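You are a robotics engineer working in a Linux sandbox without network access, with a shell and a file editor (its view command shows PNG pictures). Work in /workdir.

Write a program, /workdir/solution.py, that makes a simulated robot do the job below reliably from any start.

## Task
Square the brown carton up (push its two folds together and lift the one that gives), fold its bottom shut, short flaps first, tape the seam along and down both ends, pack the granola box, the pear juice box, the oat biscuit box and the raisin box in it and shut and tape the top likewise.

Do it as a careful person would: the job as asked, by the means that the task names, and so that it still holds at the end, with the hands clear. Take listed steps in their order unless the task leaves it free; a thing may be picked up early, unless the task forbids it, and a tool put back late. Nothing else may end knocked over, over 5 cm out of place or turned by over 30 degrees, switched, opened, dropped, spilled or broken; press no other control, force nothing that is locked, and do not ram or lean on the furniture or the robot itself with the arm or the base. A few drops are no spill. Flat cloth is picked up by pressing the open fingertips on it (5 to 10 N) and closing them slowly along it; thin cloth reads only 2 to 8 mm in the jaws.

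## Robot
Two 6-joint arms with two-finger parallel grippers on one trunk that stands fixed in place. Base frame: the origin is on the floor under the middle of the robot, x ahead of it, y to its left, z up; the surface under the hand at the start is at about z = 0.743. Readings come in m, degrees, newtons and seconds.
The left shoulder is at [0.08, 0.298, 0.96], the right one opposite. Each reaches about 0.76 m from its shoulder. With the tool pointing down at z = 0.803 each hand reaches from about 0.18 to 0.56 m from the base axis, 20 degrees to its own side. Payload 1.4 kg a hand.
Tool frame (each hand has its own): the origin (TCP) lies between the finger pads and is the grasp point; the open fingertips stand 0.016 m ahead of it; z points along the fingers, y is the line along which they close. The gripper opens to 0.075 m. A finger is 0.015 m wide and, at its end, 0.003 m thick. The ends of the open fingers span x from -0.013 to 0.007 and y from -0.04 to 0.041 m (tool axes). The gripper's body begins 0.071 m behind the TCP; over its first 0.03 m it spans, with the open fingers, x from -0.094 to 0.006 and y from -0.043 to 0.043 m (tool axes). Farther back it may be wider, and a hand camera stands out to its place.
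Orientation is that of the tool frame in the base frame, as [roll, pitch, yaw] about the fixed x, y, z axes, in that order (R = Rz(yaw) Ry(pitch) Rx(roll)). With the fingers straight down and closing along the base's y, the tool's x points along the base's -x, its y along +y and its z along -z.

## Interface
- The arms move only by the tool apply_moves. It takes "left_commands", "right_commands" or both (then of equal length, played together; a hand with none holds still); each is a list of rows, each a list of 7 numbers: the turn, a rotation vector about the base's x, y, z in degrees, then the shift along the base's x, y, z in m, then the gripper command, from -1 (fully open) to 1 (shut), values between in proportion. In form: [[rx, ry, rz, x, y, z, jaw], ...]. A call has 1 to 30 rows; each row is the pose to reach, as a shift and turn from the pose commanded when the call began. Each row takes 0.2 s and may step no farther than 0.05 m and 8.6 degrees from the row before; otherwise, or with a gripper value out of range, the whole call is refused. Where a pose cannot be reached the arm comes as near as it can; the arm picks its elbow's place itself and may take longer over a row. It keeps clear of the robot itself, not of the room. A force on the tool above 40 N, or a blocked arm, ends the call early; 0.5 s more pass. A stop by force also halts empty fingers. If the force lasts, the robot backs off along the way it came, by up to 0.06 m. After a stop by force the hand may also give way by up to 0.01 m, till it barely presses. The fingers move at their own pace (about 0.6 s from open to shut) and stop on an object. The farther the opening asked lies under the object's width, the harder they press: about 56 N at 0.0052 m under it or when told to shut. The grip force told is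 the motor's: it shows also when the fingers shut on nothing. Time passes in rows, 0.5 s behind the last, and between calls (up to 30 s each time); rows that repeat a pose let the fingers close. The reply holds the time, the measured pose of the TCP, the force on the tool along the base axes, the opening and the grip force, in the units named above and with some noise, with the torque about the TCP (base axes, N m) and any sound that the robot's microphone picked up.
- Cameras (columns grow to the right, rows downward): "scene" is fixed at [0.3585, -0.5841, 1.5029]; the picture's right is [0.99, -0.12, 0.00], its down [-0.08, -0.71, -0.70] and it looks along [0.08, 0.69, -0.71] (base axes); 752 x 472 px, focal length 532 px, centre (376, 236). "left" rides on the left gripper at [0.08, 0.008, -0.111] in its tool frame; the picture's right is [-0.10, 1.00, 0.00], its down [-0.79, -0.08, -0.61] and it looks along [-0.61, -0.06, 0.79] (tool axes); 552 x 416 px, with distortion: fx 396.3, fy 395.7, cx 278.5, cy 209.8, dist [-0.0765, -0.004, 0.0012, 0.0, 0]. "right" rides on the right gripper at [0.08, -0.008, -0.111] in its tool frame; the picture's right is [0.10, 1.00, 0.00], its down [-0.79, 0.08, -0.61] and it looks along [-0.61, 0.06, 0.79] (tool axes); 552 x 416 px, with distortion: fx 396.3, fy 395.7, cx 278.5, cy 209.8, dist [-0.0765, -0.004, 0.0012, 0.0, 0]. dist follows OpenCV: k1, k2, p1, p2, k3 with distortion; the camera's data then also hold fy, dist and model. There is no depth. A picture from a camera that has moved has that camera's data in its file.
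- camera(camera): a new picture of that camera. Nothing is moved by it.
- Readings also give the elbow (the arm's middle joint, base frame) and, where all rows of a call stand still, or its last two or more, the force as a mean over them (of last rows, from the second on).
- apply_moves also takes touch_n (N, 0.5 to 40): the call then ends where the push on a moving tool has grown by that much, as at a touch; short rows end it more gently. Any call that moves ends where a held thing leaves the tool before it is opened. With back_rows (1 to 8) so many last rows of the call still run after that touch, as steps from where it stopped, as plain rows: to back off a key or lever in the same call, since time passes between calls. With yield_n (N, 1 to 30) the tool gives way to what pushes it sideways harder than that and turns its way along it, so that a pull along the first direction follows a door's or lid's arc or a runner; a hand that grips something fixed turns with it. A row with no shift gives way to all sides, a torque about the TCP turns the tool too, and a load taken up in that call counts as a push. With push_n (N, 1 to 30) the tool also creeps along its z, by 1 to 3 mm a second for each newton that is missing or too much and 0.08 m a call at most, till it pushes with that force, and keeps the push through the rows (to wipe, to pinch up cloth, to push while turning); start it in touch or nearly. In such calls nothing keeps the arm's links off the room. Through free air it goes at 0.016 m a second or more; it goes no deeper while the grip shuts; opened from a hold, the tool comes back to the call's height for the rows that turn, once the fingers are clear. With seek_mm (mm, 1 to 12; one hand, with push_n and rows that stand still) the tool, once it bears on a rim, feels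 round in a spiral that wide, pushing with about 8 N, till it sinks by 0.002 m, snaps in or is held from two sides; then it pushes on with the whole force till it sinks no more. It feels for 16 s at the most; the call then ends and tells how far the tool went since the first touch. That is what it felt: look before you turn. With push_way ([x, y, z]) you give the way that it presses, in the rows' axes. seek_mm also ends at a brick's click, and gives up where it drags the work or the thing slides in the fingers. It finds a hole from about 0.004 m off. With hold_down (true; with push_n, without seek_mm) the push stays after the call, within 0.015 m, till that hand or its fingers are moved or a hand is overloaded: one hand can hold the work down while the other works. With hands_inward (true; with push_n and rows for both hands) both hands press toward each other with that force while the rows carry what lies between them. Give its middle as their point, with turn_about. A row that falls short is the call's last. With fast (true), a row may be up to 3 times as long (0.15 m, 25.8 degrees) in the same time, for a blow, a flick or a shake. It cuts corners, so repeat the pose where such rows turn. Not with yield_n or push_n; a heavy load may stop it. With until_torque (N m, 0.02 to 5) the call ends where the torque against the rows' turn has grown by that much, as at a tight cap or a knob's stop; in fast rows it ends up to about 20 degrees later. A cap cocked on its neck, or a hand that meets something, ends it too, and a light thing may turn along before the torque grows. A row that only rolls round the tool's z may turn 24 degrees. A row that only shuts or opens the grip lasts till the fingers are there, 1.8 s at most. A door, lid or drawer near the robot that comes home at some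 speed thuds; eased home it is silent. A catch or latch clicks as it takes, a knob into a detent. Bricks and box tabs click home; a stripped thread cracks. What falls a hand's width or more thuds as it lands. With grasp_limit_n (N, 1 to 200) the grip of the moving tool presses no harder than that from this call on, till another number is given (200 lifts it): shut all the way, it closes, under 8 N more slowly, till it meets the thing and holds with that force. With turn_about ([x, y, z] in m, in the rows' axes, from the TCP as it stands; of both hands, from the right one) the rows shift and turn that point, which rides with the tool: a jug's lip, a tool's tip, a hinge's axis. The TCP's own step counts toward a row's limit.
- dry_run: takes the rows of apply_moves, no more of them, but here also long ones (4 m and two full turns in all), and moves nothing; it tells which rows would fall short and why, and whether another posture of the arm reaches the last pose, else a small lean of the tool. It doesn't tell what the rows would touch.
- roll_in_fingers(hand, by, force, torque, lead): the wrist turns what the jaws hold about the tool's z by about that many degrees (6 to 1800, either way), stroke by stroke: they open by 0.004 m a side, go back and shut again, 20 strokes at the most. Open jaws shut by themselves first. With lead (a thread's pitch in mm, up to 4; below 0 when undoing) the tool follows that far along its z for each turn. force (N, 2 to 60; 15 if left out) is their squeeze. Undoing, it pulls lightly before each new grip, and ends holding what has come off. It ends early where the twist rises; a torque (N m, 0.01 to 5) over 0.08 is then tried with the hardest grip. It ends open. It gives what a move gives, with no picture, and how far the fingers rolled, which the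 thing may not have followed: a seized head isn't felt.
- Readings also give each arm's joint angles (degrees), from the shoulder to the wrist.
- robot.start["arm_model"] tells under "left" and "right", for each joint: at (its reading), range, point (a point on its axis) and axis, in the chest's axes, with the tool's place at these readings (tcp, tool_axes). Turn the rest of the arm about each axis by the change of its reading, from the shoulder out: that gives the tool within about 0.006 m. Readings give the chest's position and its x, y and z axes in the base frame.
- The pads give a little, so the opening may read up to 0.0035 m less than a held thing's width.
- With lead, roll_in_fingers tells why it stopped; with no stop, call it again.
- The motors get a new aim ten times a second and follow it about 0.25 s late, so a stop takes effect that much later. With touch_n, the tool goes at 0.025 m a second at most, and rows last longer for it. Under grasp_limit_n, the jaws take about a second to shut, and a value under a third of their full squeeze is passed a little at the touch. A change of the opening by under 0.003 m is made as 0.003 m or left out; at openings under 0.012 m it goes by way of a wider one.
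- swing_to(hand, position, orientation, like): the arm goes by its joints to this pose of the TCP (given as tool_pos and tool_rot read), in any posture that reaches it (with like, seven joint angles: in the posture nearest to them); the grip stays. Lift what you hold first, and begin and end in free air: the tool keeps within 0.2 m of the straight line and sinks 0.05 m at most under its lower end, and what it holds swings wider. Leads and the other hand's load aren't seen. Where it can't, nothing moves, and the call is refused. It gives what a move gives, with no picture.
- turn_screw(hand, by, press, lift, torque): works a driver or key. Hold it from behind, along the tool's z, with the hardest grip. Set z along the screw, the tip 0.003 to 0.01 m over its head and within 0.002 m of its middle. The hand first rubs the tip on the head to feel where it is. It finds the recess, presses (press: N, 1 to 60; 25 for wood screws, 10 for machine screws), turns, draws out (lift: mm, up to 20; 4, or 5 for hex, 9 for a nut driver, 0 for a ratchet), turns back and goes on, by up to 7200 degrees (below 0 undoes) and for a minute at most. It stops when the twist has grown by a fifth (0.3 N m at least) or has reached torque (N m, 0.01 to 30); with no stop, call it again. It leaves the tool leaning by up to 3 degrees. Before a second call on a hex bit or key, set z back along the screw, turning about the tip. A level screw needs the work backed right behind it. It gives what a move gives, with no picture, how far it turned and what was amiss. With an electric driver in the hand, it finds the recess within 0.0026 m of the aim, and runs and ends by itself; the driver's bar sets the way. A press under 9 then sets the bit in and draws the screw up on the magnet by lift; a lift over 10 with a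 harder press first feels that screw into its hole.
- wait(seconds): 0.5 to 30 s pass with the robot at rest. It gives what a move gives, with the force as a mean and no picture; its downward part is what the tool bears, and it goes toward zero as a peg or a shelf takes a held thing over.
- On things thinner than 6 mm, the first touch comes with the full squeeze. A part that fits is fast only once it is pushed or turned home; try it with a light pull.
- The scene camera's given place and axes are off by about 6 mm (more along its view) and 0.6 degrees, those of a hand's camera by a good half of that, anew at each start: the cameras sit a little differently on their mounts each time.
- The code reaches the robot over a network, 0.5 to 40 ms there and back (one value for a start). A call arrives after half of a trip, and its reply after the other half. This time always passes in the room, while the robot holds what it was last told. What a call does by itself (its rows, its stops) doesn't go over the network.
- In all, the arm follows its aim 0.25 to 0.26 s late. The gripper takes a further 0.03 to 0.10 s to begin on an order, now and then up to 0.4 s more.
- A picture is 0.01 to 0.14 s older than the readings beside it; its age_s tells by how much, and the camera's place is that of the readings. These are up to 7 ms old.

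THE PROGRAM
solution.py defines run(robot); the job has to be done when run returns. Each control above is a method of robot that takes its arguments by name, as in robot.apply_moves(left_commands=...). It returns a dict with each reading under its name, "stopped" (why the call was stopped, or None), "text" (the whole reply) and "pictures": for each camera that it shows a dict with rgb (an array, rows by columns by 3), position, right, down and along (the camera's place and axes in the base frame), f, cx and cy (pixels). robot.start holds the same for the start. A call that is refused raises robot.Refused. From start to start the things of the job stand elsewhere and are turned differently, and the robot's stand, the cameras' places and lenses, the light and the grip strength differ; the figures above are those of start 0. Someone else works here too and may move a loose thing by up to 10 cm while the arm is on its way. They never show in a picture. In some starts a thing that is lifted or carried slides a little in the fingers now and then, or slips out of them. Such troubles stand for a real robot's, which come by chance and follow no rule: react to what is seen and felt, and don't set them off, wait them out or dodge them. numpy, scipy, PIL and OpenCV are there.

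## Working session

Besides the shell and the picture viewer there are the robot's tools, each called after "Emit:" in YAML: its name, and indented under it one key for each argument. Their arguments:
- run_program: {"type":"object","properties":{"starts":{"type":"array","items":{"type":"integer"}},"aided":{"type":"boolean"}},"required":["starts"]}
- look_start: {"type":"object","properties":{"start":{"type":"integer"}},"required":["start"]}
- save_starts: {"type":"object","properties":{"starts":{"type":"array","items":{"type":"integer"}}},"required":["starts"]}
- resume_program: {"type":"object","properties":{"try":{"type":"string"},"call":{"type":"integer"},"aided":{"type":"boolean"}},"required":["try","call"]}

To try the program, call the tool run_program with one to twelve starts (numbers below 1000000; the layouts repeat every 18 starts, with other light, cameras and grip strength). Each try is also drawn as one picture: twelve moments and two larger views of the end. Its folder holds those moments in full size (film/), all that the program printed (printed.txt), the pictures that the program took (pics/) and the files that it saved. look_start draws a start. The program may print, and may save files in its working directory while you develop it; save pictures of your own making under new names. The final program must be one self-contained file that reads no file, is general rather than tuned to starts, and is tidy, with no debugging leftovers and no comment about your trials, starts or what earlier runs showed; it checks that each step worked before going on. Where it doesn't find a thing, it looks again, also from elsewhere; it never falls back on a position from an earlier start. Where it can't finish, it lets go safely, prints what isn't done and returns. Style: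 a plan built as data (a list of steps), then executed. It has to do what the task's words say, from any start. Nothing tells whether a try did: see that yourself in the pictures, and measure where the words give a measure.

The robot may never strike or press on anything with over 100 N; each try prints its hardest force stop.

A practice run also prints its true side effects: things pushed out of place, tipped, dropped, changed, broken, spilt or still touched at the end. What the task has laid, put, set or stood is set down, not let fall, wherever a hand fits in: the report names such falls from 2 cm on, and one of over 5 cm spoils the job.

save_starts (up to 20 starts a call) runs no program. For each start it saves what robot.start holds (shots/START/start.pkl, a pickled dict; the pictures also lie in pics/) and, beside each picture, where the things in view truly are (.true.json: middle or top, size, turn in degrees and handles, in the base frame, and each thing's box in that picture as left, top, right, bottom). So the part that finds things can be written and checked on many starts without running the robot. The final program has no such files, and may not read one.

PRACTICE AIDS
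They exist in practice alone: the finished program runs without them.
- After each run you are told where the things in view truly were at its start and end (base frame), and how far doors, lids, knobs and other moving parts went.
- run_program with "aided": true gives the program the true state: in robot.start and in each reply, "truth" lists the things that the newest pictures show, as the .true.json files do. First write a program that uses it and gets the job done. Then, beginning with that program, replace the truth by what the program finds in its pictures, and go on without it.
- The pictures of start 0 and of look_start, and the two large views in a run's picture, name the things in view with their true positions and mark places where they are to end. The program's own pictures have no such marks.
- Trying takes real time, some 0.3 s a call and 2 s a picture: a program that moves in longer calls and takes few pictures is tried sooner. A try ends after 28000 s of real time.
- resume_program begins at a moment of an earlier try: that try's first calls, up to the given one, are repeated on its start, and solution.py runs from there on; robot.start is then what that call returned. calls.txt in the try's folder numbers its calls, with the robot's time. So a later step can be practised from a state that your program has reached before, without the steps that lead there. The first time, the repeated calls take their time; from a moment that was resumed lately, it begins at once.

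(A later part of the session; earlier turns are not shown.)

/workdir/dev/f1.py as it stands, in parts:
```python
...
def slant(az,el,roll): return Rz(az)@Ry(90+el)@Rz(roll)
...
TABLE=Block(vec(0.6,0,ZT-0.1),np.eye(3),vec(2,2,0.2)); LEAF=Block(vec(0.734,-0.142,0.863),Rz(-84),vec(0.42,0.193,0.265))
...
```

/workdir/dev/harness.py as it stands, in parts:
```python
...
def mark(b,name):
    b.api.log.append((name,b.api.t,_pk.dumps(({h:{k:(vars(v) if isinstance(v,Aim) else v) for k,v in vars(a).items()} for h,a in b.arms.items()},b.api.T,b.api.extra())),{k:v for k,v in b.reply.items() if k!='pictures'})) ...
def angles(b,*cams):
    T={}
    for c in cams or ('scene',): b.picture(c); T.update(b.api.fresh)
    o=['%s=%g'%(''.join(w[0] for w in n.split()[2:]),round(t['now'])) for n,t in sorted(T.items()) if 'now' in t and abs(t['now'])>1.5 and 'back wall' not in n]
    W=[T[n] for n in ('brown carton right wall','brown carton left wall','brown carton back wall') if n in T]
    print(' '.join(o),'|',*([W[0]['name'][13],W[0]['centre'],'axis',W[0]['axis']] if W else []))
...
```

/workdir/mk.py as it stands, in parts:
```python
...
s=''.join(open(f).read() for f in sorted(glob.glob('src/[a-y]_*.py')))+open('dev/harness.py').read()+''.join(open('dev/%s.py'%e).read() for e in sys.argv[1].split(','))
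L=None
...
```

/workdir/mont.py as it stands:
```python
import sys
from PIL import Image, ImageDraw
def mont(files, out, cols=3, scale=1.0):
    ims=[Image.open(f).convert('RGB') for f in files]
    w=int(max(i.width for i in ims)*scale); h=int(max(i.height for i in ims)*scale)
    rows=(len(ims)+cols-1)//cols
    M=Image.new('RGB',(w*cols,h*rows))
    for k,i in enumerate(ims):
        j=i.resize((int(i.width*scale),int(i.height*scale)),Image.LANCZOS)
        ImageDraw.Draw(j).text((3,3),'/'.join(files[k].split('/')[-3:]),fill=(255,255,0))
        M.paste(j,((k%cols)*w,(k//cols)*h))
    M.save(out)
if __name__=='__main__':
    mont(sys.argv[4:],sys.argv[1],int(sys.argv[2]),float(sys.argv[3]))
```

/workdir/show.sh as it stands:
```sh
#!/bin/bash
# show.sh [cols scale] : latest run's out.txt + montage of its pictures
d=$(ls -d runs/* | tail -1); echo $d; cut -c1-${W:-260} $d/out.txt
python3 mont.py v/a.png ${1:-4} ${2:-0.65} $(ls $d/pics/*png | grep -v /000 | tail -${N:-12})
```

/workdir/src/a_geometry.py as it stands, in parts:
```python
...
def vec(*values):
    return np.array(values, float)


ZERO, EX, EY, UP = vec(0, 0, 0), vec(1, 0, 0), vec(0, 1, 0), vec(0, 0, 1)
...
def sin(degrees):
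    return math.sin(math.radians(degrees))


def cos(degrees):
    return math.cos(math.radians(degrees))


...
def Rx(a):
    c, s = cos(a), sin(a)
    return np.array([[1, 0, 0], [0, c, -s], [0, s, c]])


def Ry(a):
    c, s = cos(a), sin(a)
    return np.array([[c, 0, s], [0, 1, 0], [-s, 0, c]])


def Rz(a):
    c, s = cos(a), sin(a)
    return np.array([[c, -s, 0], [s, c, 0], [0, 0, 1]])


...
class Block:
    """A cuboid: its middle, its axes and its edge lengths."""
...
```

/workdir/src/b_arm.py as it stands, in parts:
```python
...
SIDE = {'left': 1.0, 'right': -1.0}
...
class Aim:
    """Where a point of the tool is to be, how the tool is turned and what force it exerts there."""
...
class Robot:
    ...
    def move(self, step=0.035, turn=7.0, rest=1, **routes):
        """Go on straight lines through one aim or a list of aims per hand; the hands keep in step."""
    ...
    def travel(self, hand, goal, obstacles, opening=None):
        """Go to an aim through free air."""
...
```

```bash
cd /workdir
cat > dev/f2.py <<'EOF'
def seq(L): return {h:[x[h] for x in L] for h in L[0]}
def main(b):
    c=vec(0.415,-0.071,0.914); obs=[TABLE,LEAF,Block(vec(0.415,-0.071,0.866),np.eye(3),vec(0.18,0.26,0.272))]
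    def short(a,r=0.068,out=0.004):
        return {h:Aim(c+SIDE[h]*EY*(0.12-r*sin(a)+out*cos(a))+UP*(r*cos(a)+out*sin(a)),slant(-SIDE[h]*70,35+a*0.12,0)) for h in SIDE}
    for h in SIDE: b.travel(h,short(0,out=0.04)[h],obs,0)
    b.move(**seq([short(a) for a in range(0,46,15)]),step=0.02,rest=0); angles(b)
    b.api.verbose=True
    b.move(**seq([short(a) for a in range(60,91,15)]),step=0.02); angles(b,'left','right','scene')
    b.api.verbose=False
    b.move(**seq([short(a) for a in range(75,0,-15)])); angles(b,'left','scene')
    b.move(**seq([short(a) for a in range(30,91,15)]),step=0.02,rest=25); angles(b,'left','scene')
    b.move(**seq([short(a) for a in range(75,0,-15)])); angles(b,'left','scene')
    b.api.verbose=True
    b.move(**seq([short(a) for a in range(30,121,15)]),step=0.02); angles(b,'left','scene')
    b.api.verbose=False
    b.move(**seq([short(a) for a in range(105,20,-15)])); angles(b,'left','scene')
    mark(b,'s120')
    b.api.wait(seconds=10); angles(b,'left','scene')
EOF
python3 mk.py f1,f2 024 end | tail -4
```

```text
runs/024_start14 ['36']
kinematics ok
```

Emit:
resume_program:
  try: "runs/024_start14"
  call: 36
  aided: true

```text
start 14: the program ran to its end; ended at 100 s after 26 calls; force stops 0; side effects: none; picture: runs/025_start14/film.png
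truly, at the start (base frame, m): brown carton middle [0.406, -0.132, 0.732], turned -104.0 degrees; granola box middle [0.365, 0.134, 0.749], turned 25.0 degrees; brown carton inside top [0.362, -0.121, 0.819], turned -104.0 degrees; pear juice box middle [0.308, 0.313, 0.749], turned 147.0 degrees; oat biscuit box middle [0.606, 0.206, 0.746], turned 83.0 degrees; raisin box middle [0.521, 0.278, 0.743], turned 93.0 degrees; brown carton left bottom flap middle [0.327, -0.076, 0.739], turned to 0.0 degrees (shut 90.0, open 0.0); brown carton front bottom flap middle [0.315, -0.109, 0.732], turned to 0.0 degrees (shut 90.0, open 0.0); brown carton left wall middle [0.414, -0.098, 0.739], turned to 2.0 degrees (shut 90.0, open 0.0); brown carton back bottom flap middle [0.272, -0.274, 0.742], turned to 0.0 degrees (shut 90.0, open 0.0); brown carton right bottom flap middle [0.267, -0.309, 0.735], turned to -0.0 degrees (shut 90.0, open 0.0); brown carton back wall middle [0.363, -0.297, 0.742], turned to 178.0 degrees (shut 90.0, open 0.0); brown carton left top flap middle [0.502, -0.121, 0.739], turned to 0.0 degrees (shut 90.0, open 0.0); brown carton front top flap middle [0.497, -0.156, 0.732], turned to 0.0 degrees (shut 90.0, open 0.0); brown carton right wall middle [0.355, -0.331, 0.735], turned to 2.0 degrees (shut 90.0, open 0.0); brown carton back top flap middle [0.454, -0.32, 0.742], turned to 0.0 degrees (shut 90.0, open 0.0)
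truly, at the end (base frame, m): brown carton middle [0.33, -0.068, 0.867], turned -89.0 degrees; granola box middle [0.365, 0.135, 0.749], turned 24.0 degrees; pear juice box middle [0.308, 0.313, 0.749], turned 147.0 degrees; brown carton left bottom flap middle [0.414, 0.017, 0.937], turned to 57.5 degrees (shut 90.0, open 0.0); brown carton right bottom flap middle [0.42, -0.153, 0.935], turned to 61.4 degrees (shut 90.0, open 0.0); brown carton left wall middle [0.414, 0.053, 0.867], turned to 87.8 degrees (shut 90.0, open 0.0); brown carton right wall middle [0.42, -0.191, 0.867], turned to 87.8 degrees (shut 90.0, open 0.0); brown carton front bottom flap middle [0.329, -0.068, 0.961], turned to -1.5 degrees (shut 90.0, open 0.0); brown carton back bottom flap middle [0.505, -0.07, 0.961], turned to -1.5 degrees (shut 90.0, open 0.0); brown carton back wall middle [0.504, -0.07, 0.867], turned to 92.2 degrees (shut 90.0, open 0.0); brown carton right top flap middle [0.42, -0.191, 0.777], turned to 0.0 degrees (shut 90.0, open 0.0); brown carton front top flap middle [0.33, -0.068, 0.773], turned to 0.5 degrees (shut 90.0, open 0.0); leaflet middle [0.734, -0.142, 0.863], turned -84.0 degrees
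truly, parts that move: brown carton left bottom flap turns from 90 (shut) to 0 (open) degrees: 0 at the start, 0 to 112.2 on the way, 57.5 at the end; brown carton front bottom flap turns from 90 (shut) to 0 (open) degrees: 0 at the start, -1.5 to 0.3 on the way, -1.5 at the end; brown carton left wall turns from 90 (shut) to 0 (open) degrees: 2 at the start, 2 to 135 on the way, 87.8 at the end; brown carton back bottom flap turns from 90 (shut) to 0 (open) degrees: 0 at the start, -9.9 to 5.2 on the way, -1.5 at the end; brown carton right bottom flap turns from 90 (shut) to 0 (open) degrees: -0 at the start, -0 to 119.4 on the way, 61.4 at the end; brown carton back wall turns from 90 (shut) to 0 (open) degrees: 178 at the start, 45 to 178 on the way, 92.2 at the end; brown carton left top flap turns from 90 (shut) to 0 (open) degrees: 0 at the start, 0 to 0 on the way, 0 at the end; brown carton front top flap turns from 90 (shut) to 0 (open) degrees: 0 at the start, -1.4 to 4.6 on the way, 0.5 at the end
```

```bash
cd /workdir && N=12 W=190 ./show.sh 4 0.5
```

```text
runs/025_start14
lbf=29 lw=85 rbf=29 rw=85 | r [0.417, -0.192, 0.867] axis [0.0, 0.0, 1.0]
  t=74.7 l [ 0.433 -0.009  0.933] err [18. 10. 15.] lag [-1.2  1.3  1.   0.3  2.5 -0.7] F [-1.7, 5.2, 2.3] op 0.0
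  t=74.7 r [ 0.427 -0.137  0.931] err [ 12. -14.  13.] lag [ 1.8  1.4  0.9 -0.3 -1.4  0.7] F [-0.3, -5.6, 8.5] op 0.0
bbf=-2 btf=5 lbf=81 lw=88 rbf=83 rw=88 | r [0.425, -0.192, 0.867] axis [0.0, 0.0, 1.0]
ftf=2 lbf=40 lw=86 rbf=41 rw=86 | r [0.415, -0.19, 0.867] axis [0.0, 0.0, 1.0]
btf=3 lbf=85 lw=88 rbf=92 rw=88 | r [0.42, -0.191, 0.867] axis [0.0, 0.0, 1.0]
lbf=49 lw=87 rbf=52 rw=87 | r [0.418, -0.191, 0.867] axis [0.0, 0.0, 1.0]
  t=87.1 l [ 0.426 -0.022  0.899] err [ 11. -10.  16.] lag [-0.2  0.4  1.3  2.  -0.9  0.3] F [0.6, -0.1, 5.0] op 0.0
  t=87.1 r [ 0.422 -0.123  0.893] err [7. 7. 9.] lag [ 0.3  0.   0.8  1.3  2.4 -0.1] F [1.2, 0.7, 4.3] op 0.0
btf=3 lbf=112 lw=88 rbf=119 rw=88 | r [0.421, -0.191, 0.867] axis [0.0, 0.0, 1.0]
btf=2 lbf=58 lw=88 rbf=61 rw=88 | r [0.42, -0.191, 0.867] axis [0.0, 0.0, 1.0]
== mark s120 89.1
lbf=58 lw=88 rbf=61 rw=88 | r [0.42, -0.191, 0.867] axis [0.0, 0.0, 1.0]
== mark end 99.7
```

View /workdir/v/a.png

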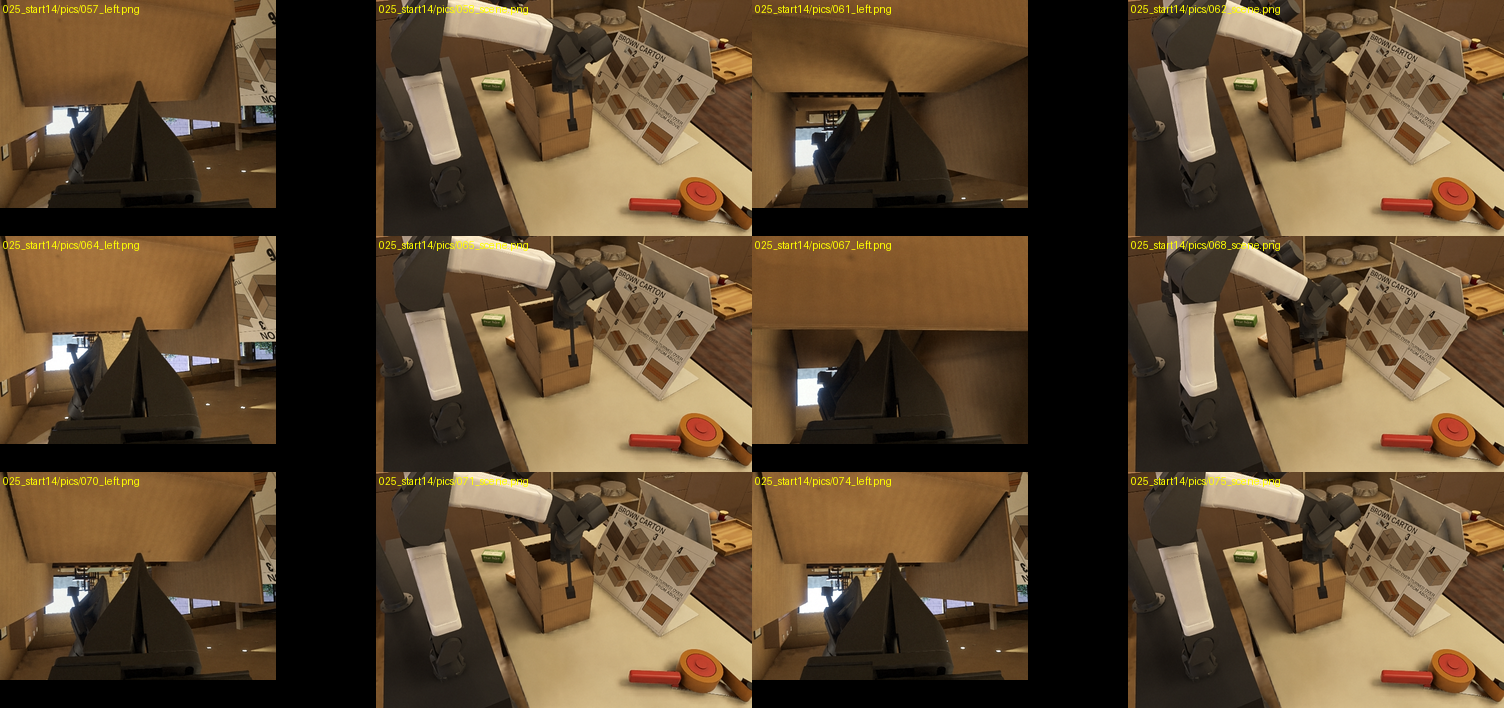

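```bash
cd /workdir && ls && wc -l src/* dev/* && cat mk.py show.sh
```

```text
crop.py
dev
mk.py
mont.py
pics
runs
shots
show.sh
solution.py
src
start0
v
   77 src/a_geometry.py
  298 src/b_arm.py
  171 dev/base0.py
   19 dev/e1.py
   20 dev/e10.py
   21 dev/e11.py
   22 dev/e2.py
   40 dev/e3.py
   18 dev/e4.py
   11 dev/e5.py
   22 dev/e6.py
   12 dev/e7.py
   26 dev/e8.py
   14 dev/e9.py
   39 dev/f1.py
   19 dev/f2.py
   23 dev/fake.py
   45 dev/harness.py
   23 dev/tools.py
  920 total
import sys,pickle,glob,json,numpy as np
# mk.py exp1,exp2 START | mk.py exp1,exp2 runNo markName  -> solution.py (experiment) + offline reach check; prints the call to resume from
s=''.join(open(f).read() for f in sorted(glob.glob('src/[a-y]_*.py')))+open('dev/harness.py').read()+''.join(open('dev/%s.py'%e).read() for e in sys.argv[1].split(','))
L=None
if len(sys.argv)>3:
    d=glob.glob('runs/%s*'%sys.argv[2])[0]; n=int(d.split('start')[1])
    L=[x for x in pickle.load(open(d+'/log.pkl','rb')) if x[0]==sys.argv[3]][-1]
    c=[l.split() for l in open(d+'/calls.txt') if l[0].isdigit()]
    print(d,[x[0] for x in c if abs(float(x[1])-L[1])<0.11 and x[3]!='camera'])
    s+='\nSTATE=%r\n'%L[2]
else: n=int(sys.argv[2])
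open('solution.py','w').write(s)
import os
if os.environ.get('NOFAKE'): sys.exit()
import solution as S
class Fake:
    Refused=KeyError; fake=1
    def __init__(s):
        s.d=pickle.load(open(f'shots/{n%18}/start.pkl','rb')); s.d['text']='time_s'
        s.d['truth']=sum((json.load(open(f'shots/{n%18}/pics/000_{c}.true.json'))['things'] for c in ('scene','left','right')),[])
        if L: s.d=dict(L[3],pictures=s.d['pictures'],text='time_s')
        s.start=dict(s.d)
    def apply_moves(s,**k):
        for h in S.SIDE:
            if h+'_commands' in k:
                r=k[h+'_commands'][-1]; s.d[h+'_tool_pos']=np.array(s.d[h+'_tool_pos'])+r[3:6]
                s.d[h+'_tool_rot']=(S.Rotation.from_rotvec(r[:3],degrees=True)*S.Rotation.from_euler('xyz',s.d[h+'_tool_rot'],degrees=True)).as_euler('xyz',degrees=True)
        return dict(s.d)
    def camera(s,**k): return dict(s.d)
    wait=camera
S.run(Fake())
#!/bin/bash
# show.sh [cols scale] : latest run's out.txt + montage of its pictures
d=$(ls -d runs/* | tail -1); echo $d; cut -c1-${W:-260} $d/out.txt
python3 mont.py v/a.png ${1:-4} ${2:-0.65} $(ls $d/pics/*png | grep -v /000 | tail -${N:-12})
```

```bash
cd /workdir && cat src/a_geometry.py src/b_arm.py
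```

```text
import math
from dataclasses import dataclass, field, replace

import cv2
import numpy as np
from scipy import ndimage, optimize
from scipy.spatial.transform import Rotation


class Failed(Exception):
    """A step did not work."""


# ---------------------------------------------------------------- geometry

def vec(*values):
    return np.array(values, float)


ZERO, EX, EY, UP = vec(0, 0, 0), vec(1, 0, 0), vec(0, 1, 0), vec(0, 0, 1)


def unit(v):
    return np.asarray(v, float) / np.linalg.norm(v)


def sin(degrees):
    return math.sin(math.radians(degrees))


def cos(degrees):
    return math.cos(math.radians(degrees))


def heading(v):
    return math.degrees(math.atan2(v[1], v[0]))


def wrap(degrees, period=360):
    return (degrees + period / 2) % period - period / 2


def Rx(a):
    c, s = cos(a), sin(a)
    return np.array([[1, 0, 0], [0, c, -s], [0, s, c]])


def Ry(a):
    c, s = cos(a), sin(a)
    return np.array([[c, 0, s], [0, 1, 0], [-s, 0, c]])


def Rz(a):
    c, s = cos(a), sin(a)
    return np.array([[c, -s, 0], [s, c, 0], [0, 0, 1]])


def from_rotvec(degrees):
    return Rotation.from_rotvec(degrees, degrees=True).as_matrix()


def to_rotvec(R):
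    return Rotation.from_matrix(R).as_rotvec(degrees=True)


@dataclass
class Block:
    """A cuboid: its middle, its axes and its edge lengths."""
    centre: np.ndarray
    R: np.ndarray
    size: np.ndarray

    def distance(self, points):
        d = np.abs((points - self.centre) @ self.R) - self.size / 2
        return np.linalg.norm(np.maximum(d, 0), axis=-1) + np.minimum(d.max(-1), 0)


# ---------------------------------------------------------------- the arms

SIDE = {'left': 1.0, 'right': -1.0}
OTHER = {'left': 'right', 'right': 'left'}
UPPER_ARM, FOREARM, FOREARM_BEND, WRIST = 0.264, 0.2523, 13.76, 0.074
WRIST_TO_TCP = vec(0.044, 0, 0.1665)
Q_MIN, Q_MAX = vec(-148, -88, 20, -88, -88, -118), vec(173, 118, 175, 88, 88, 118)
STIFFNESS = vec(80, 80, 80, 10, 10, 10)            # N m per radian
FRICTION = vec(0.3, 0.95, 1.1, 0.6, 0.6, 0.45)     # degrees by which a joint trails
FULL_OPENING = 0.075
TIP = vec(-0.003, 0, 0.016)                        # between the fingertips, in the tool frame
TRUNK = Block(vec(-0.05, 0, 0.766), np.eye(3), vec(0.40, 0.84, 0.20))


def arm_base(hand):
    return vec(0.06, 0.3 * SIDE[hand], 0.96)


def joint_places(hand, q):
    """Shoulder, elbow, both wrist joints and the tool's axes for joint angles q."""
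    A = Rz(q[0])
    shoulder = arm_base(hand) + 0.02 * A[:, 0]
    fore, pitch = q[1] + q[2] - FOREARM_BEND, q[1] + q[2] + q[3]
    elbow = shoulder + UPPER_ARM * (sin(q[1]) * A[:, 0] + cos(q[1]) * UP)
    wrist = elbow + FOREARM * (sin(fore) * A[:, 0] + cos(fore) * UP)
    B = A @ Ry(pitch)
    return shoulder, elbow, wrist, wrist + WRIST * B[:, 2], B @ Rx(q[4]) @ Rz(q[5])


def forward(hand, q):
    *_, knuckle, R = joint_places(hand, q)
    return knuckle + R @ WRIST_TO_TCP, R


def inverse(hand, p, R):
    """Joint angles for a tool pose, and how many degrees they stay inside their range."""
    c = p - R @ WRIST_TO_TCP - arm_base(hand)
    azimuth = heading(c)
    M = Rz(-azimuth) @ R
    yaw = -math.degrees(math.asin(min(1, max(-1, M[1, 2]))))
    pitch = (heading((M[2, 2], M[0, 2])) + 30) % 360 - 30
    out, up = math.hypot(c[0], c[1]) - 0.02 - WRIST * sin(pitch), c[2] - WRIST * cos(pitch)
    span = math.hypot(out, up)
    k = (span ** 2 - UPPER_ARM ** 2 - FOREARM ** 2) / (2 * UPPER_ARM * FOREARM)
    bend = math.degrees(math.acos(min(1, max(-1, k))))
    shoulder = heading((up, out)) - heading((UPPER_ARM + FOREARM * cos(bend), FOREARM * sin(bend)))
    elbow = bend + FOREARM_BEND
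    q = vec(azimuth, shoulder, elbow, pitch - shoulder - elbow, yaw, heading((M[1, 1], M[1, 0])))
    return q, min(np.min(q - Q_MIN), np.min(Q_MAX - q), (UPPER_ARM + FOREARM - span) * 600)


def lean_for(hand, q, force, point):
    """How far the soft joints must be aimed past q to exert a force at a point of the tool."""
    shoulder, elbow, wrist, knuckle, R = joint_places(hand, q)
    at = knuckle + R @ (WRIST_TO_TCP + point)
    across = Rz(q[0])[:, 1]
    axes = np.array([UP, across, across, across, R @ Rz(-q[5])[:, 0], R[:, 2]])
    places = np.array([arm_base(hand), shoulder, elbow, wrist, knuckle, knuckle])
    return np.degrees(np.cross(axes, at - places) @ force / STIFFNESS)


def hand_balls(opening):
    """Balls (x, y, z, radius) that cover the hand and its camera, in the tool frame."""
    half = opening / 2
    paired = np.array([(-0.003, half + 0.001, 0.009, 0.008), (-0.010, half + 0.003, -0.012, 0.013),
                       (-0.020, 0.7 * half + 0.008, -0.038, 0.020),
                       (-0.016, 0.021, -0.082, 0.024), (-0.071, 0.021, -0.086, 0.024)])
    single = [(-0.044, 0, -0.125, 0.036), (0.082, 0, -0.122, 0.027), (0.03, 0, -0.13, 0.014)]
    return np.vstack([paired, paired * vec(1, -1, 1, 1), single])


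def arm_balls(hand, q, tool_balls):
    """Centres and radii of the balls that cover an arm; those of the tool come first."""
    shoulder, elbow, wrist, knuckle, R = joint_places(hand, q)
    links = [knuckle, wrist, *(wrist + (elbow - wrist) * k for k in (0.25, 0.5, 0.75, 1.0)),
             *(elbow + (shoulder - elbow) * k for k in (0.3, 0.6))]
    centres = np.vstack([knuckle + (tool_balls[:, :3] + WRIST_TO_TCP) @ R.T, links])
    return centres, np.r_[tool_balls[:, 3], 0.05, 0.045, 0.04, 0.04, 0.045, 0.055, 0.045, 0.045]


@dataclass
class Aim:
    """Where a point of the tool is to be, how the tool is turned and what force it exerts there."""
    p: np.ndarray
    R: np.ndarray
    force: np.ndarray = field(default_factory=ZERO.copy)
    point: np.ndarray = field(default_factory=TIP.copy)

    @property
    def tcp(self):
        return self.p - self.R @ self.point

    def shifted(self, by, force=ZERO):
        return replace(self, p=self.p + by, force=force)

    def toward(self, goal, share):
        start = self.tcp + self.R @ goal.point
        return Aim(start + (goal.p - start) * share,
                   from_rotvec(to_rotvec(goal.R @ self.R.T) * share) @ self.R,
                   self.force + (goal.force - self.force) * share, goal.point)

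    def rows_to(self, goal, step, turn):
        shift = np.linalg.norm(goal.p - self.tcp - self.R @ goal.point)
        angle = np.linalg.norm(to_rotvec(goal.R @ self.R.T))
        return max(1, math.ceil(max(shift / step, angle / turn, np.linalg.norm(goal.force - self.force) / 4) - 1e-6))


class Arm:
    """What is known of one arm: its aim, its last command and what it carries."""

    def __init__(self, hand):
        self.hand = hand
        self.opening = FULL_OPENING
        self.weight, self.weight_at, self.load_balls = 0.0, ZERO, np.zeros((0, 4))
        self.aim = self.q = self.command = self.drag = self.trim = None

    def start_from(self, p, R):
        self.aim = self.command = Aim(p, R, point=ZERO)
        self.q = inverse(self.hand, p, R)[0]
        self.drag, self.trim = np.zeros(6), np.zeros(6)

    def tool_balls(self):
        return np.vstack([hand_balls(self.opening), self.load_balls])

    def slack(self, aim):
        return inverse(self.hand, aim.tcp, aim.R)[1]

    def solve(self, aim):
        q, slack = inverse(self.hand, aim.tcp, aim.R)
        if slack < 1:
            raise Failed(f'the {self.hand} hand cannot reach {aim.p.round(3)} (joints {q.round()})')
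        return q

    def commands(self, path):
        """Poses to command so that the soft, sticky joints follow a path of aims."""
        joints = [self.solve(aim) for aim in path]
        result = []
        for aim, q, ahead in zip(path, joints, joints[1:] + joints[-1:]):
            self.drag = np.clip(self.drag + 6 * (q - self.q), -FRICTION, FRICTION)
            self.aim, self.q = aim, q
            lean = lean_for(self.hand, q, aim.force, aim.point) + lean_for(self.hand, q, self.weight * UP, self.weight_at)
            lead = (ahead - q) * vec(0, 0, 0, 0.6, 0.6, 0.6)
            target = np.clip(q + self.drag + self.trim + lean + lead, Q_MIN + 1, Q_MAX - 1)
            result.append(Aim(*forward(self.hand, target), point=ZERO))
        return result


class Robot:
    """Moves both arms along lines, with forces, and round obstacles."""

    def __init__(self, api):
        self.api = api
        self.reply = api.start
        self.random = np.random.default_rng(0)
        self.arms = {hand: Arm(hand) for hand in SIDE}
        for hand, arm in self.arms.items():
            arm.start_from(*self.pose(hand))

    def pose(self, hand):
        R = Rotation.from_euler('xyz', self.reply[hand + '_tool_rot'], degrees=True).as_matrix()
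        return vec(*self.reply[hand + '_tool_pos']), R

    def place(self, hand, point=TIP):
        p, R = self.pose(hand)
        return p + R @ point

    def aim(self, hand):
        return self.arms[hand].aim

    def opening(self, hand):
        return self.reply[hand + '_opening']

    def picture(self, camera):
        return self.api.camera(camera=camera)['pictures'][camera]

    def play(self, paths, rest=1, **options):
        """Follow one aim a row with each hand in paths; raises Failed where the robot stops short."""
        count = max(map(len, paths.values())) + rest
        marks = {}
        for hand, path in paths.items():
            arm = self.arms[hand]
            marks[hand] = [arm.command] + arm.commands(path + path[-1:] * (count - len(path)))
        rows = {hand: [] for hand in paths}
        for i in range(count):
            parts = max(m[i].rows_to(m[i + 1], 0.048, 8.4) for m in marks.values())
            for hand, m in marks.items():
                rows[hand] += [m[i].toward(m[i + 1], (k + 1) / parts) for k in range(parts)]
        for first in range(0, max(map(len, rows.values())), 30):
            call = {}
            for hand in paths:
                arm, chunk = self.arms[hand], rows[hand][first:first + 30]
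                jaw = 1 - 2 * arm.opening / FULL_OPENING
                call[hand + '_commands'] = [
                    np.r_[to_rotvec(row.R @ arm.command.R.T), row.p - arm.command.p, jaw].tolist() for row in chunk]
                arm.command = chunk[-1]
            self.reply = self.api.apply_moves(**call, **options)
            if self.reply['stopped'] or 'out of reach' in self.reply['text']:
                reason = self.reply['stopped'] or 'a pose was out of reach'
                self.take_bearings()
                raise Failed(f'the arms stopped short: {reason}')

    def take_bearings(self):
        """After a stop, make the measured poses the commanded ones."""
        for hand, arm in self.arms.items():
            arm.start_from(*self.pose(hand))
            try:
                self.reply = self.api.swing_to(hand=hand, position=self.reply[hand + '_tool_pos'],
                                               orientation=self.reply[hand + '_tool_rot'])
            except self.api.Refused:
                pass

    def move(self, step=0.035, turn=7.0, rest=1, **routes):
        """Go on straight lines through one aim or a list of aims per hand; the hands keep in step."""
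        routes = {hand: [self.aim(hand)] + (r if isinstance(r, list) else [r]) for hand, r in routes.items()}
        legs = max(map(len, routes.values()))
        routes = {hand: r + r[-1:] * (legs - len(r)) for hand, r in routes.items()}
        paths = {hand: [] for hand in routes}
        for i in range(legs - 1):
            count = max(r[i].rows_to(r[i + 1], step, turn) for r in routes.values())
            for hand, r in routes.items():
                paths[hand] += [r[i].toward(r[i + 1], (k + 1) / count) for k in range(count)]
        self.play(paths, rest)

    def grip(self, limit=200, **openings):
        for hand, opening in openings.items():
            self.arms[hand].opening = opening
        self.play({hand: [self.aim(hand)] for hand in openings}, rest=3, grasp_limit_n=limit)

    def settle(self, *hands):
        """Take out what the joints still miss of their aim; the tools must be in free air."""
        for hand in hands:
            arm = self.arms[hand]
            arm.trim = np.clip(arm.trim + 0.9 * (arm.q - inverse(hand, *self.pose(hand))[0]), -4, 4)
        self.play({hand: [self.aim(hand)] for hand in hands}, rest=2)

    def room(self, hand, obstacles):
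        """A function that gives the arm's least distance from everything else, for joint angles q."""
        tool, other = self.arms[hand].tool_balls(), self.arms[OTHER[hand]]
        their_centres, their_radii = arm_balls(other.hand, other.q, other.tool_balls())
        foot = Block(arm_base(hand) - 0.03 * UP, np.eye(3), vec(0.13, 0.13, 0.16))

        def distance(q):
            centres, radii = arm_balls(hand, q, tool)
            gaps = [np.min(block.distance(centres) - radii) for block in [TRUNK, *obstacles]]
            between = np.linalg.norm(centres[:, None] - their_centres, axis=-1) - their_radii - radii[:, None]
            return min(*gaps, between.min() - 0.01, np.min((foot.distance(centres) - radii)[:len(tool) + 2]))
        return distance

    def route(self, hand, goal, obstacles, clearance=0.025):
        """Joint angles that lead to the goal with room to spare, by way of up to two corners."""
        distance, start = self.room(hand, obstacles), self.arms[hand].q
        at_start, at_goal = distance(start), distance(goal)
        sweep = vec(8, 7, 6, 4, 3, 2) / 1000

        def clear(a, b):
            count = int(np.linalg.norm((b - a) * sweep) / 0.015) + 2
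            for share in self.random.permutation(np.linspace(0, 1, count)):
                q = a + (b - a) * share
                needed = min(clearance, at_start - 0.003 + 0.1 * np.linalg.norm((q - start) * sweep),
                             at_goal - 0.003 + 0.1 * np.linalg.norm((q - goal) * sweep))
                if distance(q) < needed:
                    return False
            return True

        if clear(start, goal):
            return [start, goal]
        from_start, from_goal = [start], [goal]
        for spread in np.linspace(8, 70, 900):
            share = self.random.uniform()
            q = np.clip(start + (goal - start) * share + self.random.normal(0, spread, 6) * vec(.6, .6, .7, 1, 1, 1),
                        Q_MIN + vec(60, 30, 18, 4, 4, 4), Q_MAX - vec(80, 20, 14, 4, 4, 4))
            if distance(q) < clearance:
                continue
            if clear(start, q):
                from_start.append(q)
                for other in from_goal[:8]:
                    if clear(q, other):
                        return [start, q, other, goal]
            elif clear(q, goal):
                from_goal.append(q)
                for other in from_start[1:8]:
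                    if clear(other, q):
                        return [start, other, q, goal]
        raise Failed(f'the {hand} arm finds no free way')

    def travel(self, hand, goal, obstacles, opening=None):
        """Go to an aim through free air."""
        arm = self.arms[hand]
        final = arm.opening if opening is None else opening
        arm.opening, arm.trim = max(arm.opening, final), np.zeros(6)
        corners = self.route(hand, arm.solve(goal), obstacles)
        arm.opening, path = final, []
        for a, b in zip(corners, corners[1:]):
            count = math.ceil(np.max(np.abs(b - a) / vec(5, 6, 7, 7, 7, 8)))
            path += [Aim(*forward(hand, a + (b - a) * (k + 1) / count), point=ZERO) for k in range(count)]
        self.play({hand: path[:-1] + [goal]})
```

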